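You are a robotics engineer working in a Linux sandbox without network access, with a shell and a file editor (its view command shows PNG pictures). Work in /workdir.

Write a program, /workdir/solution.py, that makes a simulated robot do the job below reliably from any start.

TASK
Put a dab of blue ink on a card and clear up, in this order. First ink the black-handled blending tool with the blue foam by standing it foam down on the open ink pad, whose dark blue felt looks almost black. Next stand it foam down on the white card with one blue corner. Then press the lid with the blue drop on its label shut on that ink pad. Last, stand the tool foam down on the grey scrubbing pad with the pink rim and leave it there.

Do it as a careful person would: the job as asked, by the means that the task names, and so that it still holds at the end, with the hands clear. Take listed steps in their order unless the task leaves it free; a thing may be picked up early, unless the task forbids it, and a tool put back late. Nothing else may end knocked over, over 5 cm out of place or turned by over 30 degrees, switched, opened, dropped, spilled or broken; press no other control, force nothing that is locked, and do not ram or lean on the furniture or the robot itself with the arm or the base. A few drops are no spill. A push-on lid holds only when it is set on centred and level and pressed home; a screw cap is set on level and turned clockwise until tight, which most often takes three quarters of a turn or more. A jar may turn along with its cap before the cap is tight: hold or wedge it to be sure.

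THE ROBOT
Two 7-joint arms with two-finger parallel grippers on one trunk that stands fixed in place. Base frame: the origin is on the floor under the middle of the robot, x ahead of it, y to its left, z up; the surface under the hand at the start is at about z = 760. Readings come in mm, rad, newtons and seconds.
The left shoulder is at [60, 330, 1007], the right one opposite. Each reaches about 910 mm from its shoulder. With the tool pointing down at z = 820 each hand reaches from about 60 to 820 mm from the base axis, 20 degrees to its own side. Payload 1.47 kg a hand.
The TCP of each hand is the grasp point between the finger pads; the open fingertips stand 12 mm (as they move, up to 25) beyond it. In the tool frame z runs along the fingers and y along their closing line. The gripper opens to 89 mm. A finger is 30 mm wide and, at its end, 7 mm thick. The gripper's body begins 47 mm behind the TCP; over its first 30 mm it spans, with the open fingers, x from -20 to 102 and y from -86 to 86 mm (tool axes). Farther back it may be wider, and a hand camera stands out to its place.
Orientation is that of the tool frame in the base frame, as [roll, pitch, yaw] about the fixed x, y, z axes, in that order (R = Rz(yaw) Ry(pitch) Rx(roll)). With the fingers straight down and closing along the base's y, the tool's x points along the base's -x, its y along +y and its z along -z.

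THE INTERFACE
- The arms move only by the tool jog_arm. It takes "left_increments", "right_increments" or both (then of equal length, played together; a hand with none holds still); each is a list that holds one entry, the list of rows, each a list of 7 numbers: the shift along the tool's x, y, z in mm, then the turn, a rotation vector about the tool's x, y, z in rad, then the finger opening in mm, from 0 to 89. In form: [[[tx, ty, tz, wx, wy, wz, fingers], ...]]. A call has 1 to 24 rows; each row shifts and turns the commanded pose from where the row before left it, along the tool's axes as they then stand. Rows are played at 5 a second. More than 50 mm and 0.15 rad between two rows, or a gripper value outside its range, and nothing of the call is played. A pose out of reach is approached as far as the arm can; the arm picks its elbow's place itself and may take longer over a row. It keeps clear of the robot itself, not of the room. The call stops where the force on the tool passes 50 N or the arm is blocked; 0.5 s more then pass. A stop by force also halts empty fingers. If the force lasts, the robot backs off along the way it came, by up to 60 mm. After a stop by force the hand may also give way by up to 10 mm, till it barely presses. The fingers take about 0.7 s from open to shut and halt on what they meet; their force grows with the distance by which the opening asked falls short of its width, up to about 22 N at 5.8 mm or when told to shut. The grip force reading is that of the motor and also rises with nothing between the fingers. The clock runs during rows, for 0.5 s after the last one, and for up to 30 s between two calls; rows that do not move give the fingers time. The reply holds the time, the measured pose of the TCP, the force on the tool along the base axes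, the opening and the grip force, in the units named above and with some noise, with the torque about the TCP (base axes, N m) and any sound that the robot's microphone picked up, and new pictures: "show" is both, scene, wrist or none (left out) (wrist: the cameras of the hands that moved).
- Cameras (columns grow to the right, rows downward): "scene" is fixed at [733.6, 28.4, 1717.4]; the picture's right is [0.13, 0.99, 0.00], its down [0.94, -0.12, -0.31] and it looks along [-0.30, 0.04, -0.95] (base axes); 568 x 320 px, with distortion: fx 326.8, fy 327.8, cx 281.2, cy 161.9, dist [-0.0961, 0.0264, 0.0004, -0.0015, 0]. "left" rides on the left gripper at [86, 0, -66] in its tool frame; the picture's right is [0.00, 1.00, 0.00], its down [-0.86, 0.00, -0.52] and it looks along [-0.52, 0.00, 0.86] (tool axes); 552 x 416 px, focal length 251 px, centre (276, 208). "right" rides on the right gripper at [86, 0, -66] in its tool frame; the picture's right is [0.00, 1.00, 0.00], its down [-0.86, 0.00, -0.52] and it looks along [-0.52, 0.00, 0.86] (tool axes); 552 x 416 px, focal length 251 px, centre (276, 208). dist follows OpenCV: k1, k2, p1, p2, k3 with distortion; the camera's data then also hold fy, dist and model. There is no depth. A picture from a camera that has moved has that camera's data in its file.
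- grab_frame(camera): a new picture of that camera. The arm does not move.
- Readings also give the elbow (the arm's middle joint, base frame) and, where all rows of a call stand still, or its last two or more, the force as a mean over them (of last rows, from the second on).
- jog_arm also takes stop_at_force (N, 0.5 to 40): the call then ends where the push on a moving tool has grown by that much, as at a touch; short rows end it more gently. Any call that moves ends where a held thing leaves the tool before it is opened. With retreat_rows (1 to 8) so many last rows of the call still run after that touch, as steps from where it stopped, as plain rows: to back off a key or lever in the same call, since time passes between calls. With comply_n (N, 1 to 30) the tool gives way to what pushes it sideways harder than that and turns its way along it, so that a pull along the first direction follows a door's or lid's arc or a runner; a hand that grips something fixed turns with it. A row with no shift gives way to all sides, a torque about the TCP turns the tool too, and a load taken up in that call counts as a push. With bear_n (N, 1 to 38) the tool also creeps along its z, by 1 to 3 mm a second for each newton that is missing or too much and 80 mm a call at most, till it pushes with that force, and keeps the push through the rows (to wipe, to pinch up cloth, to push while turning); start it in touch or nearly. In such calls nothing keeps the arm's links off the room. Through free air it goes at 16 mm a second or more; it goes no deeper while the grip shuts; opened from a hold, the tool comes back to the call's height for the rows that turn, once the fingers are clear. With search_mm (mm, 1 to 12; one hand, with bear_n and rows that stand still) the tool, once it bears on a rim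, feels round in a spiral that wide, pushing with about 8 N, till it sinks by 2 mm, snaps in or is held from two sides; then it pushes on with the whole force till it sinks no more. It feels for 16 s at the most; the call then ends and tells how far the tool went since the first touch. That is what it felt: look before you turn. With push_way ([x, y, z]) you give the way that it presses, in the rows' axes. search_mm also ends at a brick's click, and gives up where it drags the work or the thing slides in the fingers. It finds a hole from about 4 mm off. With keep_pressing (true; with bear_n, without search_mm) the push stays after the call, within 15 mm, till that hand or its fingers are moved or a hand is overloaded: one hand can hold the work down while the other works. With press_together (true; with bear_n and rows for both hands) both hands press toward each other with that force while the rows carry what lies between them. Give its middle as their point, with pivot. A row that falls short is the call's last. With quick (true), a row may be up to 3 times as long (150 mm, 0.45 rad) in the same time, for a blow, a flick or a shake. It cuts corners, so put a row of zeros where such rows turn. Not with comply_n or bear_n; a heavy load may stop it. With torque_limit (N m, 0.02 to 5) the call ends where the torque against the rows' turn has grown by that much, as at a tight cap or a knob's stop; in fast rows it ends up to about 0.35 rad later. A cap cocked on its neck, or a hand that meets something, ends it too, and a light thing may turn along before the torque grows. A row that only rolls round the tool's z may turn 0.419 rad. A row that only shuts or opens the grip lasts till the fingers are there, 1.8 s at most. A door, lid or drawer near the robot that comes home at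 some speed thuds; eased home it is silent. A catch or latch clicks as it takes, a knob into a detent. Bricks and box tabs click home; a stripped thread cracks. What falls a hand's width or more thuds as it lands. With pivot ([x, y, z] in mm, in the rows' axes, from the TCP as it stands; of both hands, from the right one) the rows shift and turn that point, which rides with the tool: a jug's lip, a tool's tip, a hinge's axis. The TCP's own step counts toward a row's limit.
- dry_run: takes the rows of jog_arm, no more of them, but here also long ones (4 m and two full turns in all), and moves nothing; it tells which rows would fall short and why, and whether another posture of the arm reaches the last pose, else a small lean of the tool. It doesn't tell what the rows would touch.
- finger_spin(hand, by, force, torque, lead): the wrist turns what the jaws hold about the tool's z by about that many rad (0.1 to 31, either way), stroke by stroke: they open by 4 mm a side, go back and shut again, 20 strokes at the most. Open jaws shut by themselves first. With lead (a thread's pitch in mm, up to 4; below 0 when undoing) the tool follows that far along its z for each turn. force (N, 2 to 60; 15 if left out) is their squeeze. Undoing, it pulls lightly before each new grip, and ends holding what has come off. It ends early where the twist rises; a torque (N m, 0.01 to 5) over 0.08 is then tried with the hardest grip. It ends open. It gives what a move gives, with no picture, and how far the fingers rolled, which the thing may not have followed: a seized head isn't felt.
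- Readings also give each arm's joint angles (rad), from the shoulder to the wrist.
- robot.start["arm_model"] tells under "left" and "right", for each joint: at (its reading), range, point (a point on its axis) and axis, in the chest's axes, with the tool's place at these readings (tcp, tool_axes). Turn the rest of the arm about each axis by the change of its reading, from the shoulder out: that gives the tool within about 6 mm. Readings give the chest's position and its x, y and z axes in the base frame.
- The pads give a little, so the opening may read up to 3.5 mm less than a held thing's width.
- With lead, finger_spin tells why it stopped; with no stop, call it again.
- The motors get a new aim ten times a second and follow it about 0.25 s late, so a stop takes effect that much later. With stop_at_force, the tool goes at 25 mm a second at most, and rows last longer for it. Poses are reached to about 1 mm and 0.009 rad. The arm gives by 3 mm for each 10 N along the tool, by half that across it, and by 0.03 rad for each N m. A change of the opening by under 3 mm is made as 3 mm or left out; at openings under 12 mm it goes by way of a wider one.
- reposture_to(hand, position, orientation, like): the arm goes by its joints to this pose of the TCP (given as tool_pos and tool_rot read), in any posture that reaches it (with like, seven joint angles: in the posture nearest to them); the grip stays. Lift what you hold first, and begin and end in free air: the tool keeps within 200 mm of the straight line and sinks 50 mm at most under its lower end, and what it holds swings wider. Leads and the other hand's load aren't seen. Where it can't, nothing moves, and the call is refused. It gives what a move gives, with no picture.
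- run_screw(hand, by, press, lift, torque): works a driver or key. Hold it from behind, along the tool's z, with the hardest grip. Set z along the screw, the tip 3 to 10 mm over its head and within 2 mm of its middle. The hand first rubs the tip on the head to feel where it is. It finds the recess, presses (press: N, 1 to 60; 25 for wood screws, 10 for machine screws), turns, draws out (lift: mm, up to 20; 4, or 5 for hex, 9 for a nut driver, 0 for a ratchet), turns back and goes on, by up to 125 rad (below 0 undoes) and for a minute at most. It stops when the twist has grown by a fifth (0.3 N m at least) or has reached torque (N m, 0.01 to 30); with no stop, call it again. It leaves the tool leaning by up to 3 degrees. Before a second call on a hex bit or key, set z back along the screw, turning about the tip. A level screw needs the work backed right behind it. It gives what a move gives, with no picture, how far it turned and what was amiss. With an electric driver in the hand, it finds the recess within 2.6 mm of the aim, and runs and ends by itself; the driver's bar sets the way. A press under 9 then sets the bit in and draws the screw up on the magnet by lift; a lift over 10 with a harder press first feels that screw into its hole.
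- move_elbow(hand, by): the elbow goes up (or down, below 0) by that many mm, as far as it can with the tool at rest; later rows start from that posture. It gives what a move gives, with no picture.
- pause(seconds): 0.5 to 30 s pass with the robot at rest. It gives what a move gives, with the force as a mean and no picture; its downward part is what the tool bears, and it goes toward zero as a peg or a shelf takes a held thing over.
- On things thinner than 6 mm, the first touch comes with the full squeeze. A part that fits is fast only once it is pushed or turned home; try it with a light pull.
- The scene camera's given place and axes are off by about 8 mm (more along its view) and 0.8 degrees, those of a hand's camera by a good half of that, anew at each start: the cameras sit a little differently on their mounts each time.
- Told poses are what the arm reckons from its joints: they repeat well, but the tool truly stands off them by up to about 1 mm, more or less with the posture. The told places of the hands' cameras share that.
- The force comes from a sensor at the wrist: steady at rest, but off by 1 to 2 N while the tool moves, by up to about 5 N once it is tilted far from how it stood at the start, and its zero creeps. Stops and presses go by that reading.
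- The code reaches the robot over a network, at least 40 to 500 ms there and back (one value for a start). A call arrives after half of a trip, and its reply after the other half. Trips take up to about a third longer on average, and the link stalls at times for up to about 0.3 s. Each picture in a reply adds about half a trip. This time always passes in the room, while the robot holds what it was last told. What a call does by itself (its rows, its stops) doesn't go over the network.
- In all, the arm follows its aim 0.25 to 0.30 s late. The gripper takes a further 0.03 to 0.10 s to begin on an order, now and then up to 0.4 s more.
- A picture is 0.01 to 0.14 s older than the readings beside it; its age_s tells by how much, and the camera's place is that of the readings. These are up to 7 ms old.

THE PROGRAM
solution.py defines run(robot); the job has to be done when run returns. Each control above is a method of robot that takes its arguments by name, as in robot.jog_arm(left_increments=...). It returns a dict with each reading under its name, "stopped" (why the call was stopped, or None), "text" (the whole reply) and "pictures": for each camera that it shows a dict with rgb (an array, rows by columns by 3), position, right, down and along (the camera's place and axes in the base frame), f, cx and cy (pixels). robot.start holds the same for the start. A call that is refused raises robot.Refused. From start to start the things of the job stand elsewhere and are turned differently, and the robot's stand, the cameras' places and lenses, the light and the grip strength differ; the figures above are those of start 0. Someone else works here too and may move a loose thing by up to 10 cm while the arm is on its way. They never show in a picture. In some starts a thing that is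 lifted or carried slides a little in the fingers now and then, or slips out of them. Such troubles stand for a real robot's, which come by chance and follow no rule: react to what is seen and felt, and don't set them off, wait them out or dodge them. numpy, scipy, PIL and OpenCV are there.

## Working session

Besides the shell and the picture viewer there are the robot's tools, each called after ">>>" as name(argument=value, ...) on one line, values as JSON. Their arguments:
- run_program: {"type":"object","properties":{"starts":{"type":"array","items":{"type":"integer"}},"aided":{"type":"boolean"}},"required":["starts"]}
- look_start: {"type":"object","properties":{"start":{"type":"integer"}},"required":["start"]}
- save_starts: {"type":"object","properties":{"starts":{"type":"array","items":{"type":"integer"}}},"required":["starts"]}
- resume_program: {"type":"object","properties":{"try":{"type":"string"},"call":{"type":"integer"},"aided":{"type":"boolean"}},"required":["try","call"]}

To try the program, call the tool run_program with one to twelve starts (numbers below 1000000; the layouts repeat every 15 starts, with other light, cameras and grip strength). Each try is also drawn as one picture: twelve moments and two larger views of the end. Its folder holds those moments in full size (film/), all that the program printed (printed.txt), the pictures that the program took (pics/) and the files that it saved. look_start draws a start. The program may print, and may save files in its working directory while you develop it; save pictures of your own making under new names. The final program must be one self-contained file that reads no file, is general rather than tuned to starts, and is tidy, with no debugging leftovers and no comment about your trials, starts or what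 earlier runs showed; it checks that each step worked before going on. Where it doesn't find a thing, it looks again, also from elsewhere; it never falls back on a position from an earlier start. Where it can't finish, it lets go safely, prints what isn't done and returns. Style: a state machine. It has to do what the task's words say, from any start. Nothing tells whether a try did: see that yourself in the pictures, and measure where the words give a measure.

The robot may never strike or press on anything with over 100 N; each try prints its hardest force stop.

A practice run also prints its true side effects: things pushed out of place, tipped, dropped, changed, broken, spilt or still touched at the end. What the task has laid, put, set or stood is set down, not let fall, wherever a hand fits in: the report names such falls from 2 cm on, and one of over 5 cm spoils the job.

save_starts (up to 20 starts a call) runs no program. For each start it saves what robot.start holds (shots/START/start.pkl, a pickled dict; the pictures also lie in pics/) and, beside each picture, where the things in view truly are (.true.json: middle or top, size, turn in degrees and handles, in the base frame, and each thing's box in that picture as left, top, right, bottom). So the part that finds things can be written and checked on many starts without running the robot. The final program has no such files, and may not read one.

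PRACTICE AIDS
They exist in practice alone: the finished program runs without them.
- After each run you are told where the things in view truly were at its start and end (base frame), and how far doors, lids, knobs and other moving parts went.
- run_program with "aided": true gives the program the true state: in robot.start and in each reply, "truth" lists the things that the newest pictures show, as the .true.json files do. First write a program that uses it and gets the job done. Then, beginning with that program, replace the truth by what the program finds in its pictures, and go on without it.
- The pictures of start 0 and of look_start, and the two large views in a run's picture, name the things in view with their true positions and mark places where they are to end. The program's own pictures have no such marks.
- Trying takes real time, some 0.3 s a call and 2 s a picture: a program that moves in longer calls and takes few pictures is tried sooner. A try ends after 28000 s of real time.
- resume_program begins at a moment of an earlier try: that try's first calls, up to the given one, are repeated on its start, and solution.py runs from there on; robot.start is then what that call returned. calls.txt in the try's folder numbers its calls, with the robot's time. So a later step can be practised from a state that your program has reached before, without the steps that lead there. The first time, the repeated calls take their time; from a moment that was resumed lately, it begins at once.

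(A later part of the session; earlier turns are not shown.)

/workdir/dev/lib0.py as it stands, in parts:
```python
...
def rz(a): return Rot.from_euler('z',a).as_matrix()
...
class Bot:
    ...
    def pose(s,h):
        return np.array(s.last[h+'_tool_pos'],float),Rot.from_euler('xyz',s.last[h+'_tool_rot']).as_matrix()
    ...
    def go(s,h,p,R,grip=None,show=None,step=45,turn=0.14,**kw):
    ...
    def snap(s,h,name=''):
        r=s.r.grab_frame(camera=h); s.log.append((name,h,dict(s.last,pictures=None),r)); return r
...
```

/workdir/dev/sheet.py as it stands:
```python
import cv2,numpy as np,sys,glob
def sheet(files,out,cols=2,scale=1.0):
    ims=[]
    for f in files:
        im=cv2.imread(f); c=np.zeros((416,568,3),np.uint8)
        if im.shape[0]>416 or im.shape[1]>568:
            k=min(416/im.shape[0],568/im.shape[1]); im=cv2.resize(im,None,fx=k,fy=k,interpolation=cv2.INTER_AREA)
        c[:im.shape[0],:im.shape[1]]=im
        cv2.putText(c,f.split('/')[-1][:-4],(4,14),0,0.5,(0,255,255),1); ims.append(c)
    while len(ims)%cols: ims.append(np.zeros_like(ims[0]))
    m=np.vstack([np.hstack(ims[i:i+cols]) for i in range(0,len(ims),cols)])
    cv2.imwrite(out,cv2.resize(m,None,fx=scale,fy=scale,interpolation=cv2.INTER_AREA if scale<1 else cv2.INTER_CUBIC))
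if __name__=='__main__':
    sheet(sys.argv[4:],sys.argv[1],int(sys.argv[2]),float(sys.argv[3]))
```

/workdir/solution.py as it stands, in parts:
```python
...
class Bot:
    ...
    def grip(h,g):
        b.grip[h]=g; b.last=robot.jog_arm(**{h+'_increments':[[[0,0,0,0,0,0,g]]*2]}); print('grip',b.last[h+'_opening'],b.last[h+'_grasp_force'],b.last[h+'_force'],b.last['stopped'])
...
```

View /workdir/runs/004_start0/film.png

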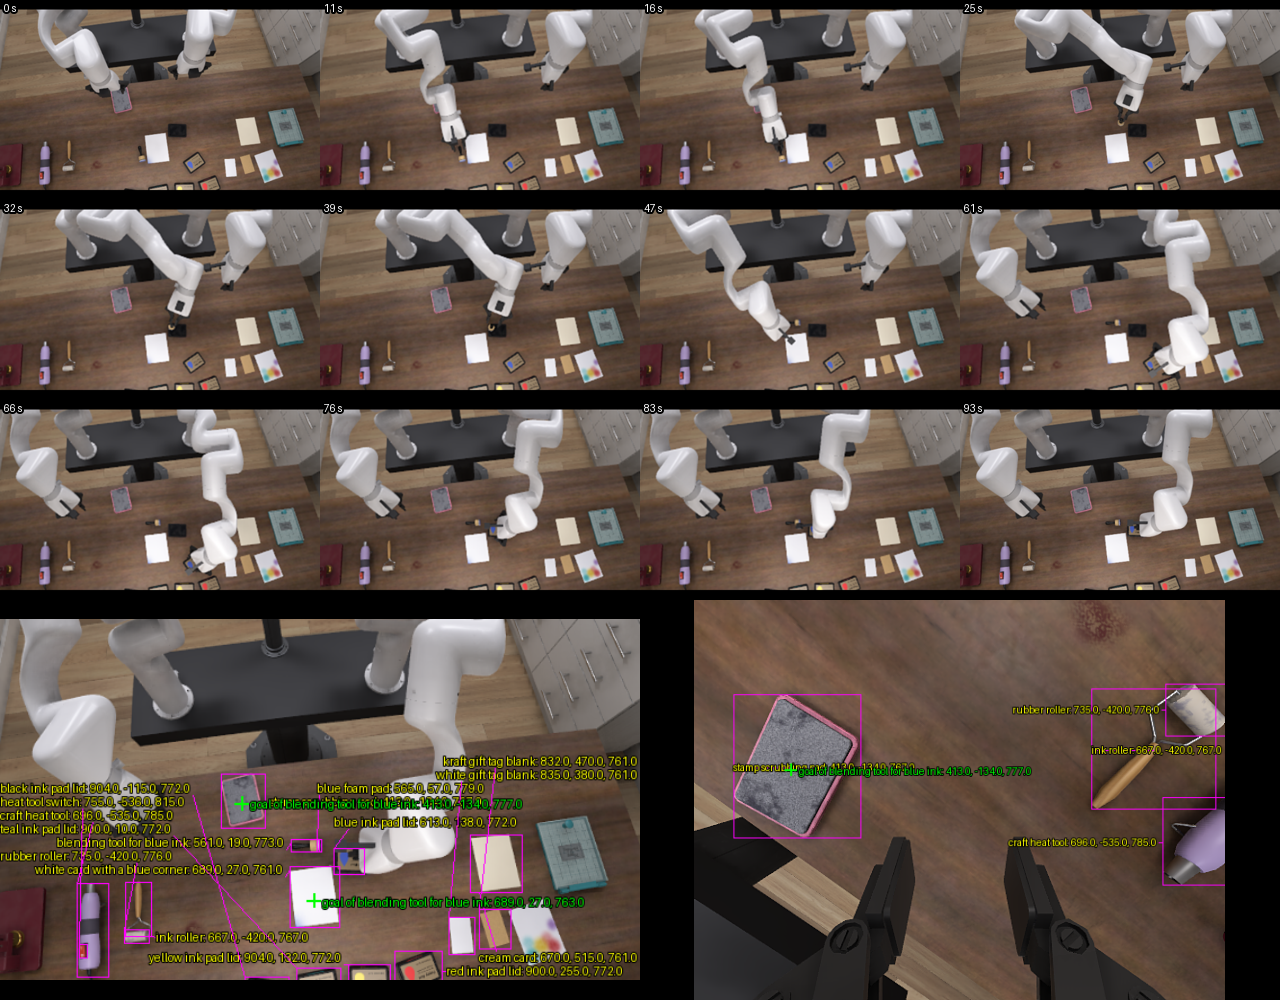

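```bash
cd /workdir; ls runs/004_start0/pics/*.png | xargs -n1 basename | tr '\n' ' '; P=runs/004_start0/pics; python3 dev/sheet.py dev/a.png 3 0.9 $(ls $P/*right.png | sed -n '3,9p') $(ls $P/*left.png | sed -n '3,9p'); python3 - <<'E'
import pickle
L=pickle.load(open('runs/004_start0/log.pkl','rb'))
for n,h,l,r in L:
    if n in('over pad','on pad','backed','above standing'): print(n, l['stopped'], l['text'].split('right_elbow')[1][:700])
E
```

```text
000_left.png 000_right.png 000_scene.png 005_right.png 008_right.png 011_right.png 014_right.png 018_right.png 019_scene.png 021_right.png 025_right.png 026_scene.png 028_right.png 030_right.png 034_right.png 037_right.png 044_right.png 046_right.png 050_left.png 055_left.png 057_left.png 061_left.png 063_left.png 066_left.png 068_left.png 078_left.png over pad None : [220.8, -143.9, 1175.0]
right hand out of reach, approached as far as the arm can: row 2 (row 2: the arm would meet the other arm; short by 9.0 mm and 0.0 rad)
right joints allow a turn about the tool's z of: [5.061, -1.92]
chest position: [0.1, -0.1, 1007.0]
chest axes: [[1.0, 0.0, 0.0], [0.0, 1.0, 0.0], [0.0, 0.0, 1.0]]
on pad None : [187.9, -117.0, 1170.9]
right joints allow a turn about the tool's z of: [0.0, 0.0]
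chest position: [0.1, -0.1, 1007.0]
chest axes: [[1.0, 0.0, 0.0], [0.0, 1.0, 0.0], [0.0, 0.0, 1.0]]
backed None : [187.9, -117.0, 1170.9]
right hand out of reach, approached as far as the arm can: row 1 (row 1: the arm would meet the other arm; short by 13.0 mm and 0.0 rad)
right joints allow a turn about the tool's z of: [0.0, 0.0]
chest position: [0.1, -0.1, 1007.0]
chest axes: [[1.0, 0.0, 0.0], [0.0, 1.0, 0.0], [0.0, 0.0, 1.0]]
above standing None : [187.9, -117.0, 1170.9]
right hand out of reach, approached as far as the arm can: row 1 (row 1: the arm would meet the other arm; short by 3.0 mm and 0.14 rad)
right joints allow a turn about the tool's z of: [0.0, 0.0]
chest position: [0.1, -0.1, 1007.0]
chest axes: [[1.0, 0.0, 0.0], [0.0, 1.0, 0.0], [0.0, 0.0, 1.0]]
```

View /workdir/dev/a.png

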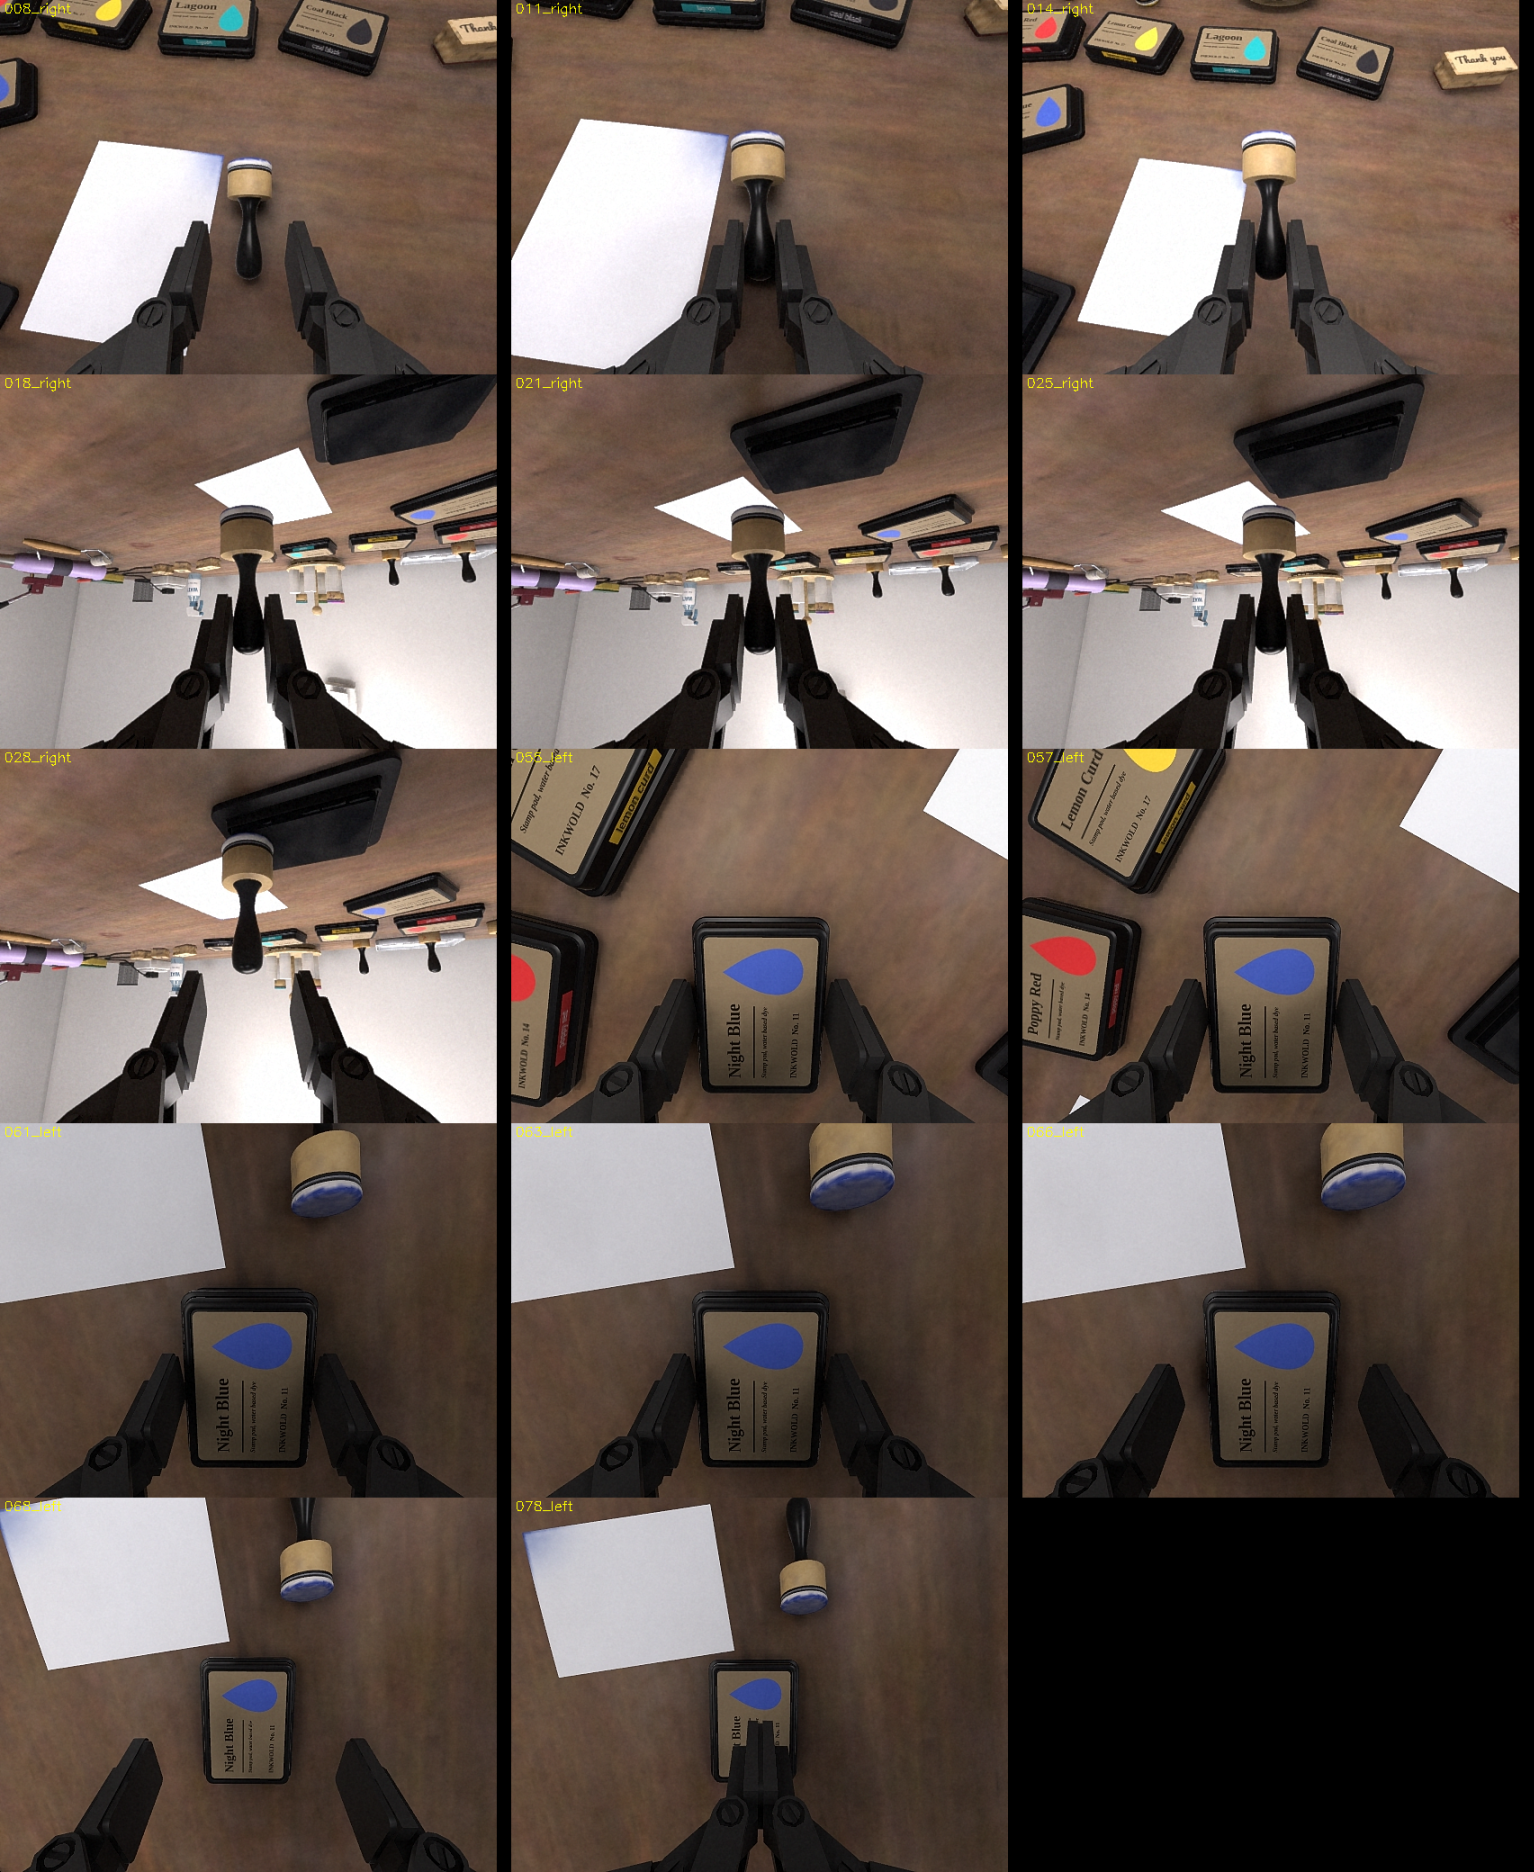

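```bash
cd /workdir; cat runs/004_start0/calls.txt | sed -n '44,64p'; cat dev/lib0.py > solution.py; cat >> solution.py <<'E'
def run(robot):
    b=Bot(robot); D=np.radians; h='left'; b.grip[h]=0
    if 'left_tool_pos' not in b.last: b.last=robot.pause(seconds=0.5)
    q0,Q0=b.pose(h); print(q0)
    c0=np.array([615,142,782.]); py=D(-99); u=np.array([np.cos(py),np.sin(py),0]); v=np.array([-u[1],u[0],0])
    import io,contextlib
    for du,dv,dy in [(0,0,0),(2,0,0),(-2,0,0),(0,2,0),(0,-2,0),(3,0,0),(-3,0,0),(0,3,0),(0,-3,0),(0,0,3),(0,0,-3),(4.5,0,0),(0,4.5,0),(0,0,6),(7,0,0),(0,7,0)]:
      with contextlib.redirect_stdout(io.StringIO()):
        R=rz(D(dy))@Q0; p=c0+du*u+dv*v+rz(D(dy))@(q0-c0)
        b.go(h,p,R); b.go(h,p,R); pa,_=b.pose(h)
        r=b.go(h,p-[0,0,22],R,step=1.5,stop_at_force=4); q,Q=b.pose(h)
        t={t['name']:t for t in b.snap(h)['truth']}
        b.go(h,p,R,step=10)
      print((du,dv,dy),'start off',np.round([(pa-q0)@u,(pa-q0)@v],1),'end off',np.round([(q-q0)@u,(q-q0)@v],1),'foot',round(782+q[2]-q0[2],1),r[h+'_force'],[(t[n]['centre'],t[n]['yaw'],t[n]['tilt']) for n in ('blue ink pad','blue ink pad lid') if n in t],'heard' in r['text'])
E
```

```text
44 65.7 s jog_arm
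45 65.9 s grab_frame
46 67.3 s jog_arm
47 67.5 s grab_frame
48 70.2 s jog_arm
49 71.1 s jog_arm
50 71.3 s grab_frame
51 74.6 s jog_arm
52 74.8 s grab_frame
53 76.2 s jog_arm
54 76.5 s grab_frame
55 78.1 s jog_arm
56 78.3 s grab_frame
57 79.9 s jog_arm
58 83.3 s jog_arm
59 85.3 s jog_arm
60 87.2 s jog_arm
61 89.2 s jog_arm
62 91.1 s jog_arm
63 93.0 s jog_arm
64 93.2 s grab_frame
```

>>> resume_program(try="004_start0", call=49, aided=true)

```text
start 0: the program ran to its end; ended at 171 s after 80 calls; force stops 0; side effects: ink pad blue/cap is still touched; blender blue was dropped, not set down; picture: runs/005_start0/film.png
truly, at the start (base frame, mm): blending tool for blue ink middle [703.0, -56.0, 773.0], turned -84.0 degrees; blue ink pad middle [615.0, 142.0, 768.0], turned 81.0 degrees; white card with a blue corner middle [689.0, 27.0, 761.0], its own corners [[620.0, 81.0, 760.0], [619.0, -27.0, 760.0], [759.0, -28.0, 760.0], [759.0, 80.0, 760.0]], 100% lying open; stamp scrubbing pad middle [413.0, -134.0, 767.0], turned 8.0 degrees; blue foam pad middle [742.0, -51.0, 779.0], turned -84.0 degrees; ink roller middle [667.0, -420.0, 767.0], turned -90.0 degrees; blue ink pad lid middle [784.0, 201.0, 767.0], turned -64.0 degrees
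truly, at the end (base frame, mm): blending tool for blue ink middle [561.0, 19.0, 773.0], turned 176.0 degrees; blue ink pad middle [615.0, 142.0, 768.0], turned 81.0 degrees; white card with a blue corner middle [689.0, 27.0, 761.0], its own corners [[620.0, 81.0, 760.0], [619.0, -27.0, 760.0], [759.0, -28.0, 760.0], [759.0, 80.0, 760.0]], 100% lying open; stamp scrubbing pad middle [413.0, -134.0, 767.0], turned 8.0 degrees; blue ink pad lid middle [621.0, 140.0, 789.0], turned -99.0 degrees; blue foam pad middle [565.0, 57.0, 779.0], turned 176.0 degrees; ink roller middle [667.0, -420.0, 767.0], turned -90.0 degrees; yellow ink pad lid middle [904.0, 132.0, 772.0], turned -97.0 degrees; red ink pad lid middle [900.0, 255.0, 772.0], turned -79.0 degrees; teal ink pad lid middle [900.0, 10.0, 772.0], turned -87.0 degrees; rubber roller middle [735.0, -420.0, 776.0], turned to 1.8 degrees (shut 0.0, open 360.0); white gift tag blank middle [835.0, 380.0, 761.0], its own corners [[796.0, 411.0, 760.0], [790.0, 358.0, 760.0], [874.0, 349.0, 760.0], [880.0, 402.0, 760.0]], 100% lying open; craft heat tool middle [696.0, -535.0, 785.0], turned -90.0 degrees; heat tool switch middle [755.0, -536.0, 815.0], turned to -12.0 degrees (shut -12.0, open 12.0); cream card middle [670.0, 515.0, 761.0], its own corners [[602.0, 571.0, 760.0], [598.0, 463.0, 760.0], [738.0, 459.0, 760.0], [742.0, 567.0, 760.0]], 100% lying open; black ink pad lid middle [904.0, -115.0, 772.0], turned -106.0 degrees
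truly, parts that move: rubber roller turns from 0 (shut) to 360 (open) degrees: 1.8 at the start, 1.8 to 1.8 on the way, 1.8 at the end; heat tool switch turns from -12 (shut) to 12 (open) degrees: -12 at the start, -12 to -12 on the way, -12 at the end
[615.3 142.1 806.1]
(0, 0, 0) start off [0.1 0. ] end off [-0.8  0.7] foot 766.5 [0.7, -0.5, 0.6] [([616.0, 143.0, 768.0], 81.0, 0), ([616.0, 142.0, 773.0], -99.0, 0)] False
(2, 0, 0) start off [1.6 0.6] end off [1.8 0.7] foot 769.4 [0.9, -0.7, 0.6] [([615.0, 143.0, 768.0], 81.0, 0), ([616.0, 140.0, 775.0], -99.0, 3)] False
(-2, 0, 0) start off [-2.1  0.1] end off [-2.4  0.3] foot 768.4 [0.9, -0.8, 0.9] [([615.0, 142.0, 768.0], 81.0, 0), ([616.0, 144.0, 775.0], -99.0, 3)] False
(0, 2, 0) start off [-0.4  1.8] end off [-0.3  2.4] foot 771.2 [0.9, -0.7, 0.3] [([616.0, 142.0, 768.0], 81.0, 0), ([618.0, 142.0, 778.0], -99.0, 0)] False
(0, -2, 0) start off [ 0.  -1.9] end off [-0.1 -1.4] foot 771.1 [0.9, -0.8, 0.4] [([616.0, 142.0, 768.0], 81.0, 0), ([614.0, 142.0, 778.0], -99.0, 0)] False
(3, 0, 0) start off [ 3.2 -0.2] end off [ 2.2 -0.2] foot 769.2 [0.7, -0.6, 0.7] [([616.0, 142.0, 768.0], 81.0, 0), ([615.0, 139.0, 776.0], -99.0, 3)] False
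(-3, 0, 0) start off [-3.2 -0.3] end off [-3.4  0.5] foot 768.4 [0.8, -0.8, 1.0] [([616.0, 142.0, 768.0], 81.0, 0), ([616.0, 145.0, 776.0], -99.0, 3)] False
(0, 3, 0) start off [0.2 3.4] end off [0.  3.7] foot 771.0 [1.1, -0.8, 0.9] [([616.0, 142.0, 768.0], 81.0, 0), ([619.0, 141.0, 778.0], -99.0, 0)] False
(0, -3, 0) start off [-1.  -3.2] end off [ 0.4 -2.5] foot 770.7 [0.6, -0.7, 0.7] [([616.0, 142.0, 768.0], 81.0, 0), ([613.0, 142.0, 778.0], -99.0, 0)] False
(0, 0, 3) start off [ 0.5 -0. ] end off [0.2 0.3] foot 770.9 [0.4, -0.6, 0.3] [([615.0, 142.0, 768.0], 81.0, 0), ([615.0, 142.0, 778.0], -97.0, 0)] False
(0, 0, -3) start off [0.3 0.4] end off [0.1 0.1] foot 771.0 [0.8, -0.7, 0.6] [([615.0, 142.0, 768.0], 81.0, 0), ([615.0, 142.0, 778.0], -102.0, 0)] False
(4.5, 0, 0) start off [4.7 0. ] end off [ 4.7 -0.3] foot 771.2 [1.1, -0.6, 0.7] [([615.0, 142.0, 768.0], 81.0, 0), ([614.0, 137.0, 777.0], -99.0, 7)] False
(0, 4.5, 0) start off [0.1 4.2] end off [0.6 4.5] foot 775.1 [0.6, -0.4, 1.0] [([615.0, 142.0, 768.0], 82.0, 0), ([619.0, 141.0, 782.0], -99.0, 0)] False
(0, 0, 6) start off [ 0.6 -0. ] end off [-0.2  0.7] foot 770.9 [0.5, -0.7, 0.7] [([616.0, 142.0, 768.0], 82.0, 0), ([616.0, 142.0, 778.0], -93.0, 0)] False
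(7, 0, 0) start off [7.5 0.1] end off [6.3 0.3] foot 771.0 [0.7, -0.8, 0.9] [([616.0, 143.0, 768.0], 82.0, 0), ([614.0, 135.0, 777.0], -99.0, 7)] False
(0, 7, 0) start off [-0.3  6.7] end off [0.1 7.4] foot 774.8 [0.7, -1.0, 1.0] [([615.0, 142.0, 768.0], 81.0, 0), ([622.0, 141.0, 782.0], -99.0, 1)] False
```

```bash
cd /workdir; d=$(ls -d runs/* | tail -1); echo $d; cut -c1-260 $d/printed.txt | sed 's/np.float64//g'
```

```text
runs/005_start0
[615.3 142.1 806.1]
(0, 0, 0) start off [0.1 0. ] end off [-0.8  0.7] foot 766.5 [0.7, -0.5, 0.6] [([616.0, 143.0, 768.0], 81.0, 0), ([616.0, 142.0, 773.0], -99.0, 0)] False
(2, 0, 0) start off [1.6 0.6] end off [1.8 0.7] foot 769.4 [0.9, -0.7, 0.6] [([615.0, 143.0, 768.0], 81.0, 0), ([616.0, 140.0, 775.0], -99.0, 3)] False
(-2, 0, 0) start off [-2.1  0.1] end off [-2.4  0.3] foot 768.4 [0.9, -0.8, 0.9] [([615.0, 142.0, 768.0], 81.0, 0), ([616.0, 144.0, 775.0], -99.0, 3)] False
(0, 2, 0) start off [-0.4  1.8] end off [-0.3  2.4] foot 771.2 [0.9, -0.7, 0.3] [([616.0, 142.0, 768.0], 81.0, 0), ([618.0, 142.0, 778.0], -99.0, 0)] False
(0, -2, 0) start off [ 0.  -1.9] end off [-0.1 -1.4] foot 771.1 [0.9, -0.8, 0.4] [([616.0, 142.0, 768.0], 81.0, 0), ([614.0, 142.0, 778.0], -99.0, 0)] False
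(3, 0, 0) start off [ 3.2 -0.2] end off [ 2.2 -0.2] foot 769.2 [0.7, -0.6, 0.7] [([616.0, 142.0, 768.0], 81.0, 0), ([615.0, 139.0, 776.0], -99.0, 3)] False
(-3, 0, 0) start off [-3.2 -0.3] end off [-3.4  0.5] foot 768.4 [0.8, -0.8, 1.0] [([616.0, 142.0, 768.0], 81.0, 0), ([616.0, 145.0, 776.0], -99.0, 3)] False
(0, 3, 0) start off [0.2 3.4] end off [0.  3.7] foot 771.0 [1.1, -0.8, 0.9] [([616.0, 142.0, 768.0], 81.0, 0), ([619.0, 141.0, 778.0], -99.0, 0)] False
(0, -3, 0) start off [-1.  -3.2] end off [ 0.4 -2.5] foot 770.7 [0.6, -0.7, 0.7] [([616.0, 142.0, 768.0], 81.0, 0), ([613.0, 142.0, 778.0], -99.0, 0)] False
(0, 0, 3) start off [ 0.5 -0. ] end off [0.2 0.3] foot 770.9 [0.4, -0.6, 0.3] [([615.0, 142.0, 768.0], 81.0, 0), ([615.0, 142.0, 778.0], -97.0, 0)] False
(0, 0, -3) start off [0.3 0.4] end off [0.1 0.1] foot 771.0 [0.8, -0.7, 0.6] [([615.0, 142.0, 768.0], 81.0, 0), ([615.0, 142.0, 778.0], -102.0, 0)] False
(4.5, 0, 0) start off [4.7 0. ] end off [ 4.7 -0.3] foot 771.2 [1.1, -0.6, 0.7] [([615.0, 142.0, 768.0], 81.0, 0), ([614.0, 137.0, 777.0], -99.0, 7)] False
(0, 4.5, 0) start off [0.1 4.2] end off [0.6 4.5] foot 775.1 [0.6, -0.4, 1.0] [([615.0, 142.0, 768.0], 82.0, 0), ([619.0, 141.0, 782.0], -99.0, 0)] False
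(0, 0, 6) start off [ 0.6 -0. ] end off [-0.2  0.7] foot 770.9 [0.5, -0.7, 0.7] [([616.0, 142.0, 768.0], 82.0, 0), ([616.0, 142.0, 778.0], -93.0, 0)] False
(7, 0, 0) start off [7.5 0.1] end off [6.3 0.3] foot 771.0 [0.7, -0.8, 0.9] [([616.0, 143.0, 768.0], 82.0, 0), ([614.0, 135.0, 777.0], -99.0, 7)] False
(0, 7, 0) start off [-0.3  6.7] end off [0.1 7.4] foot 774.8 [0.7, -1.0, 1.0] [([615.0, 142.0, 768.0], 81.0, 0), ([622.0, 141.0, 782.0], -99.0, 1)] False
```

```bash
cd /workdir; cat dev/lib0.py > solution.py; cat >> solution.py <<'E'
import io,contextlib
def run(robot):
    b=Bot(robot); D=np.radians; h='left'; b.grip[h]=0
    q0,Q0=b.pose(h); z0=q0[2]
    py=D(-99); u=np.array([np.cos(py),np.sin(py),0]); v=np.array([-u[1],u[0],0])
    def quiet(f,*a,**k):
        with contextlib.redirect_stdout(io.StringIO()): return f(*a,**k)
    def tr():
        t={t['name']:t for t in b.snap(h)['truth']}
        return [(t[n]['centre'],t[n]['yaw'],t[n]['tilt']) for n in ('blue ink pad','blue ink pad lid') if n in t]
    for mode in ('spiral2','spiral4','builtin'):
      for du,dv,dy in [(2.5,0,0),(0,2.5,0),(-2,-2,0),(1,-1.5,1)]:
        R=rz(D(dy))@Q0; p=q0+du*u+dv*v
        quiet(b.go,h,p,R); quiet(b.go,h,p,R)
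        r=quiet(b.go,h,p-[0,0,22],R,step=1.5,stop_at_force=3); q,Q=b.pose(h)
        print(mode,(du,dv,dy),'touch',round(782+q[2]-z0,1),tr())
        down=[float(x) for x in Q.T@[0,0,-1]]
        if mode=='builtin':
            b.last=r=robot.jog_arm(left_increments=[[[0,0,0,0,0,0,0]]*2],bear_n=8,search_mm=4,push_way=down)
            print('    ',r['stopped'],r['text'].split('chest axes')[1][50:])
        else:
            a=np.arange(0,25)*2*np.pi/8; rad=np.minimum(np.arange(25)/5,3.5); rad[-1]=0;rad[-2]=1.5
            pts=np.c_[rad*np.cos(a),rad*np.sin(a),0*a]
            rows=[[float(x) for x in Q.T@d]+[0,0,0,0] for d in np.diff(pts,axis=0)]
            b.last=r=robot.jog_arm(left_increments=[rows],bear_n=int(mode[-1]),push_way=down)
        q,Q=b.pose(h)
        print('     -> foot',round(782+q[2]-z0,1),'off',np.round([(q-q0)@u,(q-q0)@v],1),r[h+'_force'],r['time'],tr())
        if 782+q[2]-z0<767.5: q0=np.array([q[0],q[1],z0])
        quiet(b.go,h,[q[0],q[1],z0],Q,step=5)
E
```

```text
(no output)
```

>>> resume_program(try="004_start0", call=49, aided=true)

```text
start 0: the program ran to its end; ended at 272 s after 84 calls; force stops 0; side effects: ink pad blue is still touched; ink pad blue/cap is still touched; blender blue was dropped, not set down; picture: runs/006_start0/film.png
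truly, at the start (base frame, mm): blending tool for blue ink middle [703.0, -56.0, 773.0], turned -84.0 degrees; blue ink pad middle [615.0, 142.0, 768.0], turned 81.0 degrees; white card with a blue corner middle [689.0, 27.0, 761.0], its own corners [[620.0, 81.0, 760.0], [619.0, -27.0, 760.0], [759.0, -28.0, 760.0], [759.0, 80.0, 760.0]], 100% lying open; stamp scrubbing pad middle [413.0, -134.0, 767.0], turned 8.0 degrees; blue foam pad middle [742.0, -51.0, 779.0], turned -84.0 degrees; ink roller middle [667.0, -420.0, 767.0], turned -90.0 degrees; blue ink pad lid middle [784.0, 201.0, 767.0], turned -64.0 degrees
truly, at the end (base frame, mm): blending tool for blue ink middle [561.0, 19.0, 773.0], turned 176.0 degrees; white card with a blue corner middle [688.0, 23.0, 761.0], its own corners [[615.0, 73.0, 760.0], [621.0, -35.0, 760.0], [761.0, -28.0, 760.0], [755.0, 80.0, 760.0]], 100% lying open; stamp scrubbing pad middle [413.0, -134.0, 767.0], turned 8.0 degrees; blue ink pad lid middle [614.0, 127.0, 793.0], turned -98.0 degrees; blue foam pad middle [565.0, 57.0, 779.0], turned 176.0 degrees; ink roller middle [667.0, -420.0, 767.0], turned -90.0 degrees; yellow ink pad lid middle [904.0, 132.0, 772.0], turned -97.0 degrees; teal ink pad lid middle [900.0, 10.0, 772.0], turned -87.0 degrees; red ink pad lid middle [900.0, 255.0, 772.0], turned -79.0 degrees; rubber roller middle [735.0, -420.0, 776.0], turned to 1.8 degrees (shut 0.0, open 360.0); white gift tag blank middle [835.0, 380.0, 761.0], its own corners [[796.0, 411.0, 760.0], [790.0, 358.0, 760.0], [874.0, 349.0, 760.0], [880.0, 402.0, 760.0]], 100% lying open; craft heat tool middle [696.0, -535.0, 785.0], turned -90.0 degrees; heat tool switch middle [755.0, -536.0, 815.0], turned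 to -12.0 degrees (shut -12.0, open 12.0); black ink pad lid middle [904.0, -115.0, 772.0], turned -106.0 degrees; cream card middle [670.0, 515.0, 761.0], its own corners [[602.0, 571.0, 760.0], [598.0, 463.0, 760.0], [738.0, 459.0, 760.0], [742.0, 567.0, 760.0]], 100% lying open; kraft gift tag blank middle [832.0, 470.0, 761.0], its own corners [[787.0, 493.0, 760.0], [792.0, 439.0, 760.0], [877.0, 447.0, 760.0], [872.0, 501.0, 760.0]], 100% lying open
truly, parts that move: rubber roller turns from 0 (shut) to 360 (open) degrees: 1.8 at the start, 1.8 to 1.8 on the way, 1.8 at the end; heat tool switch turns from -12 (shut) to 12 (open) degrees: -12 at the start, -12 to -12 on the way, -12 at the end
spiral2 (2.5, 0, 0) touch 769.3 [([615.0, 139.0, 776.0], -99.0, 3)]
     -> foot 766.6 off [ 2.3 -0.1] [0.7, -0.8, 0.5] 81.9 [([615.0, 139.0, 768.0], 81.0, 0), ([615.0, 139.0, 773.0], -99.0, 0)]
spiral2 (0, 2.5, 0) touch 771.0 [([615.0, 139.0, 768.0], 81.0, 0), ([617.0, 139.0, 778.0], -99.0, 0)]
     -> foot 766.5 off [0.4 2.9] [1.1, -1.7, 2.5] 94.3 [([617.0, 138.0, 768.0], 80.0, 0), ([617.0, 139.0, 773.0], -100.0, 0)]
spiral2 (-2, -2, 0) touch 770.8 [([617.0, 139.0, 768.0], 80.0, 0), ([616.0, 140.0, 778.0], -100.0, 0)]
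     -> foot 768.4 off [-1.3 -1.5] [1.1, -0.8, 3.3] 106.8 [([616.0, 140.0, 775.0], -100.0, 3)]
spiral2 (1, -1.5, 1) touch 768.4 [([615.0, 138.0, 775.0], -99.0, 3)]
     -> foot 765.7 off [ 1.6 -1.6] [1.1, -1.2, 2.4] 119.5 [([616.0, 137.0, 768.0], 83.0, 0), ([616.0, 138.0, 773.0], -99.0, 0)]
spiral4 (2.5, 0, 0) touch 770.2 [([615.0, 136.0, 778.0], -100.0, 0)]
     -> foot 767.7 off [2.4 0.8] [1.1, -1.5, 4.1] 132.0 [([616.0, 135.0, 775.0], -100.0, 3)]
spiral4 (0, 2.5, 0) touch 769.7 [([616.0, 138.0, 768.0], 81.0, 0), ([619.0, 137.0, 778.0], -99.0, 0)]
     -> foot 768.6 off [1.  3.4] [1.0, -1.6, 2.9] 144.4 [([616.0, 137.0, 768.0], 81.0, 0), ([619.0, 136.0, 777.0], -99.0, 1)]
spiral4 (-2, -2, 0) touch 769.5 [([616.0, 137.0, 768.0], 81.0, 0), ([614.0, 139.0, 778.0], -99.0, 1)]
     -> foot 768.1 off [-0.6 -1.8] [0.6, -1.8, 3.6] 156.7 [([616.0, 136.0, 768.0], 81.0, 0), ([614.0, 139.0, 778.0], -99.0, 0)]
spiral4 (1, -1.5, 1) touch 768.1 [([616.0, 136.0, 768.0], 81.0, 0), ([615.0, 137.0, 778.0], -98.0, 0)]
     -> foot 767.2 off [ 2.3 -1.2] [1.1, -1.6, 3.0] 169.4 [([617.0, 135.0, 768.0], 82.0, 0), ([614.0, 136.0, 777.0], -98.0, 1)]
builtin (2.5, 0, 0) touch 767.8 [([614.0, 133.0, 778.0], -99.0, 0)]
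     None 0.0, 1.0]]
     -> foot 765.8 off [ 4.5 -0. ] [1.5, -1.2, 7.9] 193.8 [([614.0, 131.0, 778.0], -100.0, 1)]
builtin (0, 2.5, 0) touch 766.1 [([616.0, 131.0, 778.0], -99.0, 0)]
     None 0.0, 1.0]]
     -> foot 761.4 off [2.4 4.7] [0.4, 1.8, 7.5] 218.8 [([618.0, 128.0, 775.0], -99.0, 3)]
builtin (-2, -2, 0) touch 762.3 [([617.0, 129.0, 776.0], -99.0, 3)]
     None 0.0, 1.0]]
     -> foot 760.3 off [ 0.3 -0.2] [2.0, 0.2, 6.9] 244.4 [([617.0, 128.0, 775.0], -100.0, 4)]
builtin (1, -1.5, 1) touch 760.2 [([615.0, 126.0, 775.0], -98.0, 4)]
     None 0.0, 1.0]]
     -> foot 759.0 off [ 0.9 -1. ] [0.7, -0.2, 7.1] 269.7 [([616.0, 127.0, 775.0], -97.0, 4)]
```

```bash
cd /workdir; cat dev/lib0.py > solution.py; cat >> solution.py <<'E'
import io,contextlib
def run(robot):
    b=Bot(robot); D=np.radians; h='left'; b.grip[h]=0
    q0,Q0=b.pose(h); z0=q0[2]
    py=D(-99); u=np.array([np.cos(py),np.sin(py),0]); v=np.array([-u[1],u[0],0])
    rng=np.random.default_rng(0); cmd=np.zeros(3); rec=[]
    def to(c,n=1,**k):
        nonlocal cmd
        d=Q0.T@(np.array(c)-cmd)/n; cmd=np.array(c,float)
        b.last=r=robot.jog_arm(left_increments=[[[float(x) for x in d]+[0,0,0,0]]*n],**k); return r
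    for ax in range(3):
        for i in list(range(1,16))+list(range(14,-1,-1)):
            c=np.zeros(3); c[ax]=0.25*i
            r=to(c); rec.append((c,np.array(r[h+'_tool_pos'])-q0,r[h+'_tool_rot'],r[h+'_joint angles']))
    pickle.dump(rec,open('rec.pkl','wb'))
    for c,p,o,j in rec: print(c,np.round(p,1),o,j)
E
```

```text
(no output)
```

>>> resume_program(try="004_start0", call=49)

```text
start 0: the program ran to its end; ended at 156 s after 90 calls; force stops 0; side effects: ink pad blue/cap is still touched; blender blue was dropped, not set down; picture: runs/007_start0/film.png
truly, at the start (base frame, mm): blending tool for blue ink middle [703.0, -56.0, 773.0], turned -84.0 degrees; blue ink pad middle [615.0, 142.0, 768.0], turned 81.0 degrees; white card with a blue corner middle [689.0, 27.0, 761.0], its own corners [[620.0, 81.0, 760.0], [619.0, -27.0, 760.0], [759.0, -28.0, 760.0], [759.0, 80.0, 760.0]], 100% lying open; stamp scrubbing pad middle [413.0, -134.0, 767.0], turned 8.0 degrees; blue foam pad middle [742.0, -51.0, 779.0], turned -84.0 degrees; ink roller middle [667.0, -420.0, 767.0], turned -90.0 degrees; blue ink pad lid middle [784.0, 201.0, 767.0], turned -64.0 degrees
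truly, at the end (base frame, mm): blending tool for blue ink middle [561.0, 19.0, 773.0], turned 176.0 degrees; blue ink pad middle [615.0, 142.0, 768.0], turned 81.0 degrees; white card with a blue corner middle [689.0, 27.0, 761.0], its own corners [[620.0, 81.0, 760.0], [619.0, -27.0, 760.0], [759.0, -28.0, 760.0], [759.0, 80.0, 760.0]], 100% lying open; stamp scrubbing pad middle [413.0, -134.0, 767.0], turned 8.0 degrees; blue ink pad lid middle [615.0, 142.0, 788.0], turned -99.0 degrees; blue foam pad middle [565.0, 57.0, 779.0], turned 176.0 degrees; ink roller middle [667.0, -420.0, 767.0], turned -90.0 degrees; yellow ink pad lid middle [904.0, 132.0, 772.0], turned -97.0 degrees; red ink pad lid middle [900.0, 255.0, 772.0], turned -79.0 degrees; rubber roller middle [735.0, -420.0, 776.0], turned to 1.8 degrees (shut 0.0, open 360.0); teal ink pad lid middle [900.0, 10.0, 772.0], turned -87.0 degrees; white gift tag blank middle [835.0, 380.0, 761.0], its own corners [[796.0, 411.0, 760.0], [790.0, 358.0, 760.0], [874.0, 349.0, 760.0], [880.0, 402.0, 760.0]], 100% lying open; craft heat tool middle [696.0, -535.0, 785.0], turned -90.0 degrees; heat tool switch middle [755.0, -536.0, 815.0], turned to -12.0 degrees (shut -12.0, open 12.0); cream card middle [670.0, 515.0, 761.0], its own corners [[602.0, 571.0, 760.0], [598.0, 463.0, 760.0], [738.0, 459.0, 760.0], [742.0, 567.0, 760.0]], 100% lying open; black ink pad lid middle [904.0, -115.0, 772.0], turned -106.0 degrees
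truly, parts that move: rubber roller turns from 0 (shut) to 360 (open) degrees: 1.8 at the start, 1.8 to 1.8 on the way, 1.8 at the end; heat tool switch turns from -12 (shut) to 12 (open) degrees: -12 at the start, -12 to -12 on the way, -12 at the end
.2  0.   1. ] [3.14, -0.349, -1.726] [0.297, 0.578, -0.089, 1.747, 0.531, 0.871, -1.862]
[0. 0. 2.] [-0.2  0.1  1. ] [3.14, -0.349, -1.726] [0.297, 0.578, -0.089, 1.747, 0.531, 0.871, -1.862]
[0.   0.   2.25] [0.1 0.1 2.1] [3.14, -0.349, -1.726] [0.297, 0.576, -0.089, 1.747, 0.531, 0.873, -1.861]
[0.  0.  2.5] [0.1 0.  2.1] [3.14, -0.349, -1.726] [0.297, 0.576, -0.089, 1.747, 0.531, 0.873, -1.861]
[0.   0.   2.75] [0.1 0.  2.1] [3.14, -0.349, -1.726] [0.297, 0.576, -0.089, 1.747, 0.531, 0.873, -1.861]
[0. 0. 3.] [0.1 0.  2.1] [3.14, -0.349, -1.726] [0.297, 0.576, -0.089, 1.747, 0.531, 0.873, -1.861]
[0.   0.   3.25] [-0.1  0.1  3.1] [3.14, -0.349, -1.726] [0.297, 0.574, -0.089, 1.747, 0.529, 0.874, -1.859]
[0.  0.  3.5] [-0.1  0.   3. ] [3.14, -0.349, -1.726] [0.297, 0.574, -0.089, 1.747, 0.529, 0.874, -1.859]
[0.   0.   3.75] [-0.1  0.   3. ] [3.14, -0.349, -1.726] [0.297, 0.574, -0.089, 1.747, 0.529, 0.874, -1.859]
[0.  0.  3.5] [-0.1  0.   3. ] [3.14, -0.349, -1.726] [0.297, 0.574, -0.089, 1.747, 0.529, 0.874, -1.859]
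[0.   0.   3.25] [-0.1  0.   3. ] [3.14, -0.349, -1.726] [0.297, 0.574, -0.089, 1.747, 0.529, 0.874, -1.859]
[0. 0. 3.] [-0.1  0.   3. ] [3.14, -0.349, -1.726] [0.297, 0.574, -0.089, 1.747, 0.529, 0.874, -1.859]
[0.   0.   2.75] [0.2 0.  1.9] [3.14, -0.349, -1.726] [0.297, 0.576, -0.089, 1.747, 0.529, 0.871, -1.861]
[0.  0.  2.5] [0.2 0.  2. ] [3.14, -0.349, -1.726] [0.297, 0.576, -0.089, 1.747, 0.529, 0.871, -1.861]
[0.   0.   2.25] [0.2 0.  1.9] [3.14, -0.349, -1.726] [0.297, 0.576, -0.089, 1.747, 0.529, 0.871, -1.861]
[0. 0. 2.] [0.2 0.  2. ] [3.14, -0.349, -1.726] [0.297, 0.576, -0.089, 1.747, 0.529, 0.871, -1.861]
[0.   0.   1.75] [0.2 0.  2. ] [3.14, -0.349, -1.726] [0.297, 0.576, -0.089, 1.747, 0.529, 0.871, -1.861]
[0.  0.  1.5] [0.  0.  0.9] [3.14, -0.349, -1.726] [0.297, 0.578, -0.089, 1.747, 0.531, 0.869, -1.862]
[0.   0.   1.25] [0.1 0.  1. ] [3.14, -0.349, -1.726] [0.297, 0.578, -0.089, 1.747, 0.531, 0.869, -1.862]
[0. 0. 1.] [0.1 0.  1. ] [3.14, -0.349, -1.726] [0.297, 0.578, -0.089, 1.747, 0.531, 0.869, -1.862]
[0.   0.   0.75] [0.1 0.  1. ] [3.14, -0.349, -1.726] [0.297, 0.578, -0.089, 1.747, 0.531, 0.869, -1.862]
[0.  0.  0.5] [0.1 0.  1. ] [3.14, -0.349, -1.726] [0.297, 0.578, -0.089, 1.747, 0.531, 0.869, -1.862]
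[0.   0.   0.25] [-0.2  0.   0. ] [3.14, -0.349, -1.726] [0.295, 0.579, -0.087, 1.747, 0.531, 0.867, -1.862]
[0. 0. 0.] [-0.1  0.   0.1] [3.14, -0.349, -1.726] [0.295, 0.579, -0.087, 1.747, 0.531, 0.867, -1.862]
```

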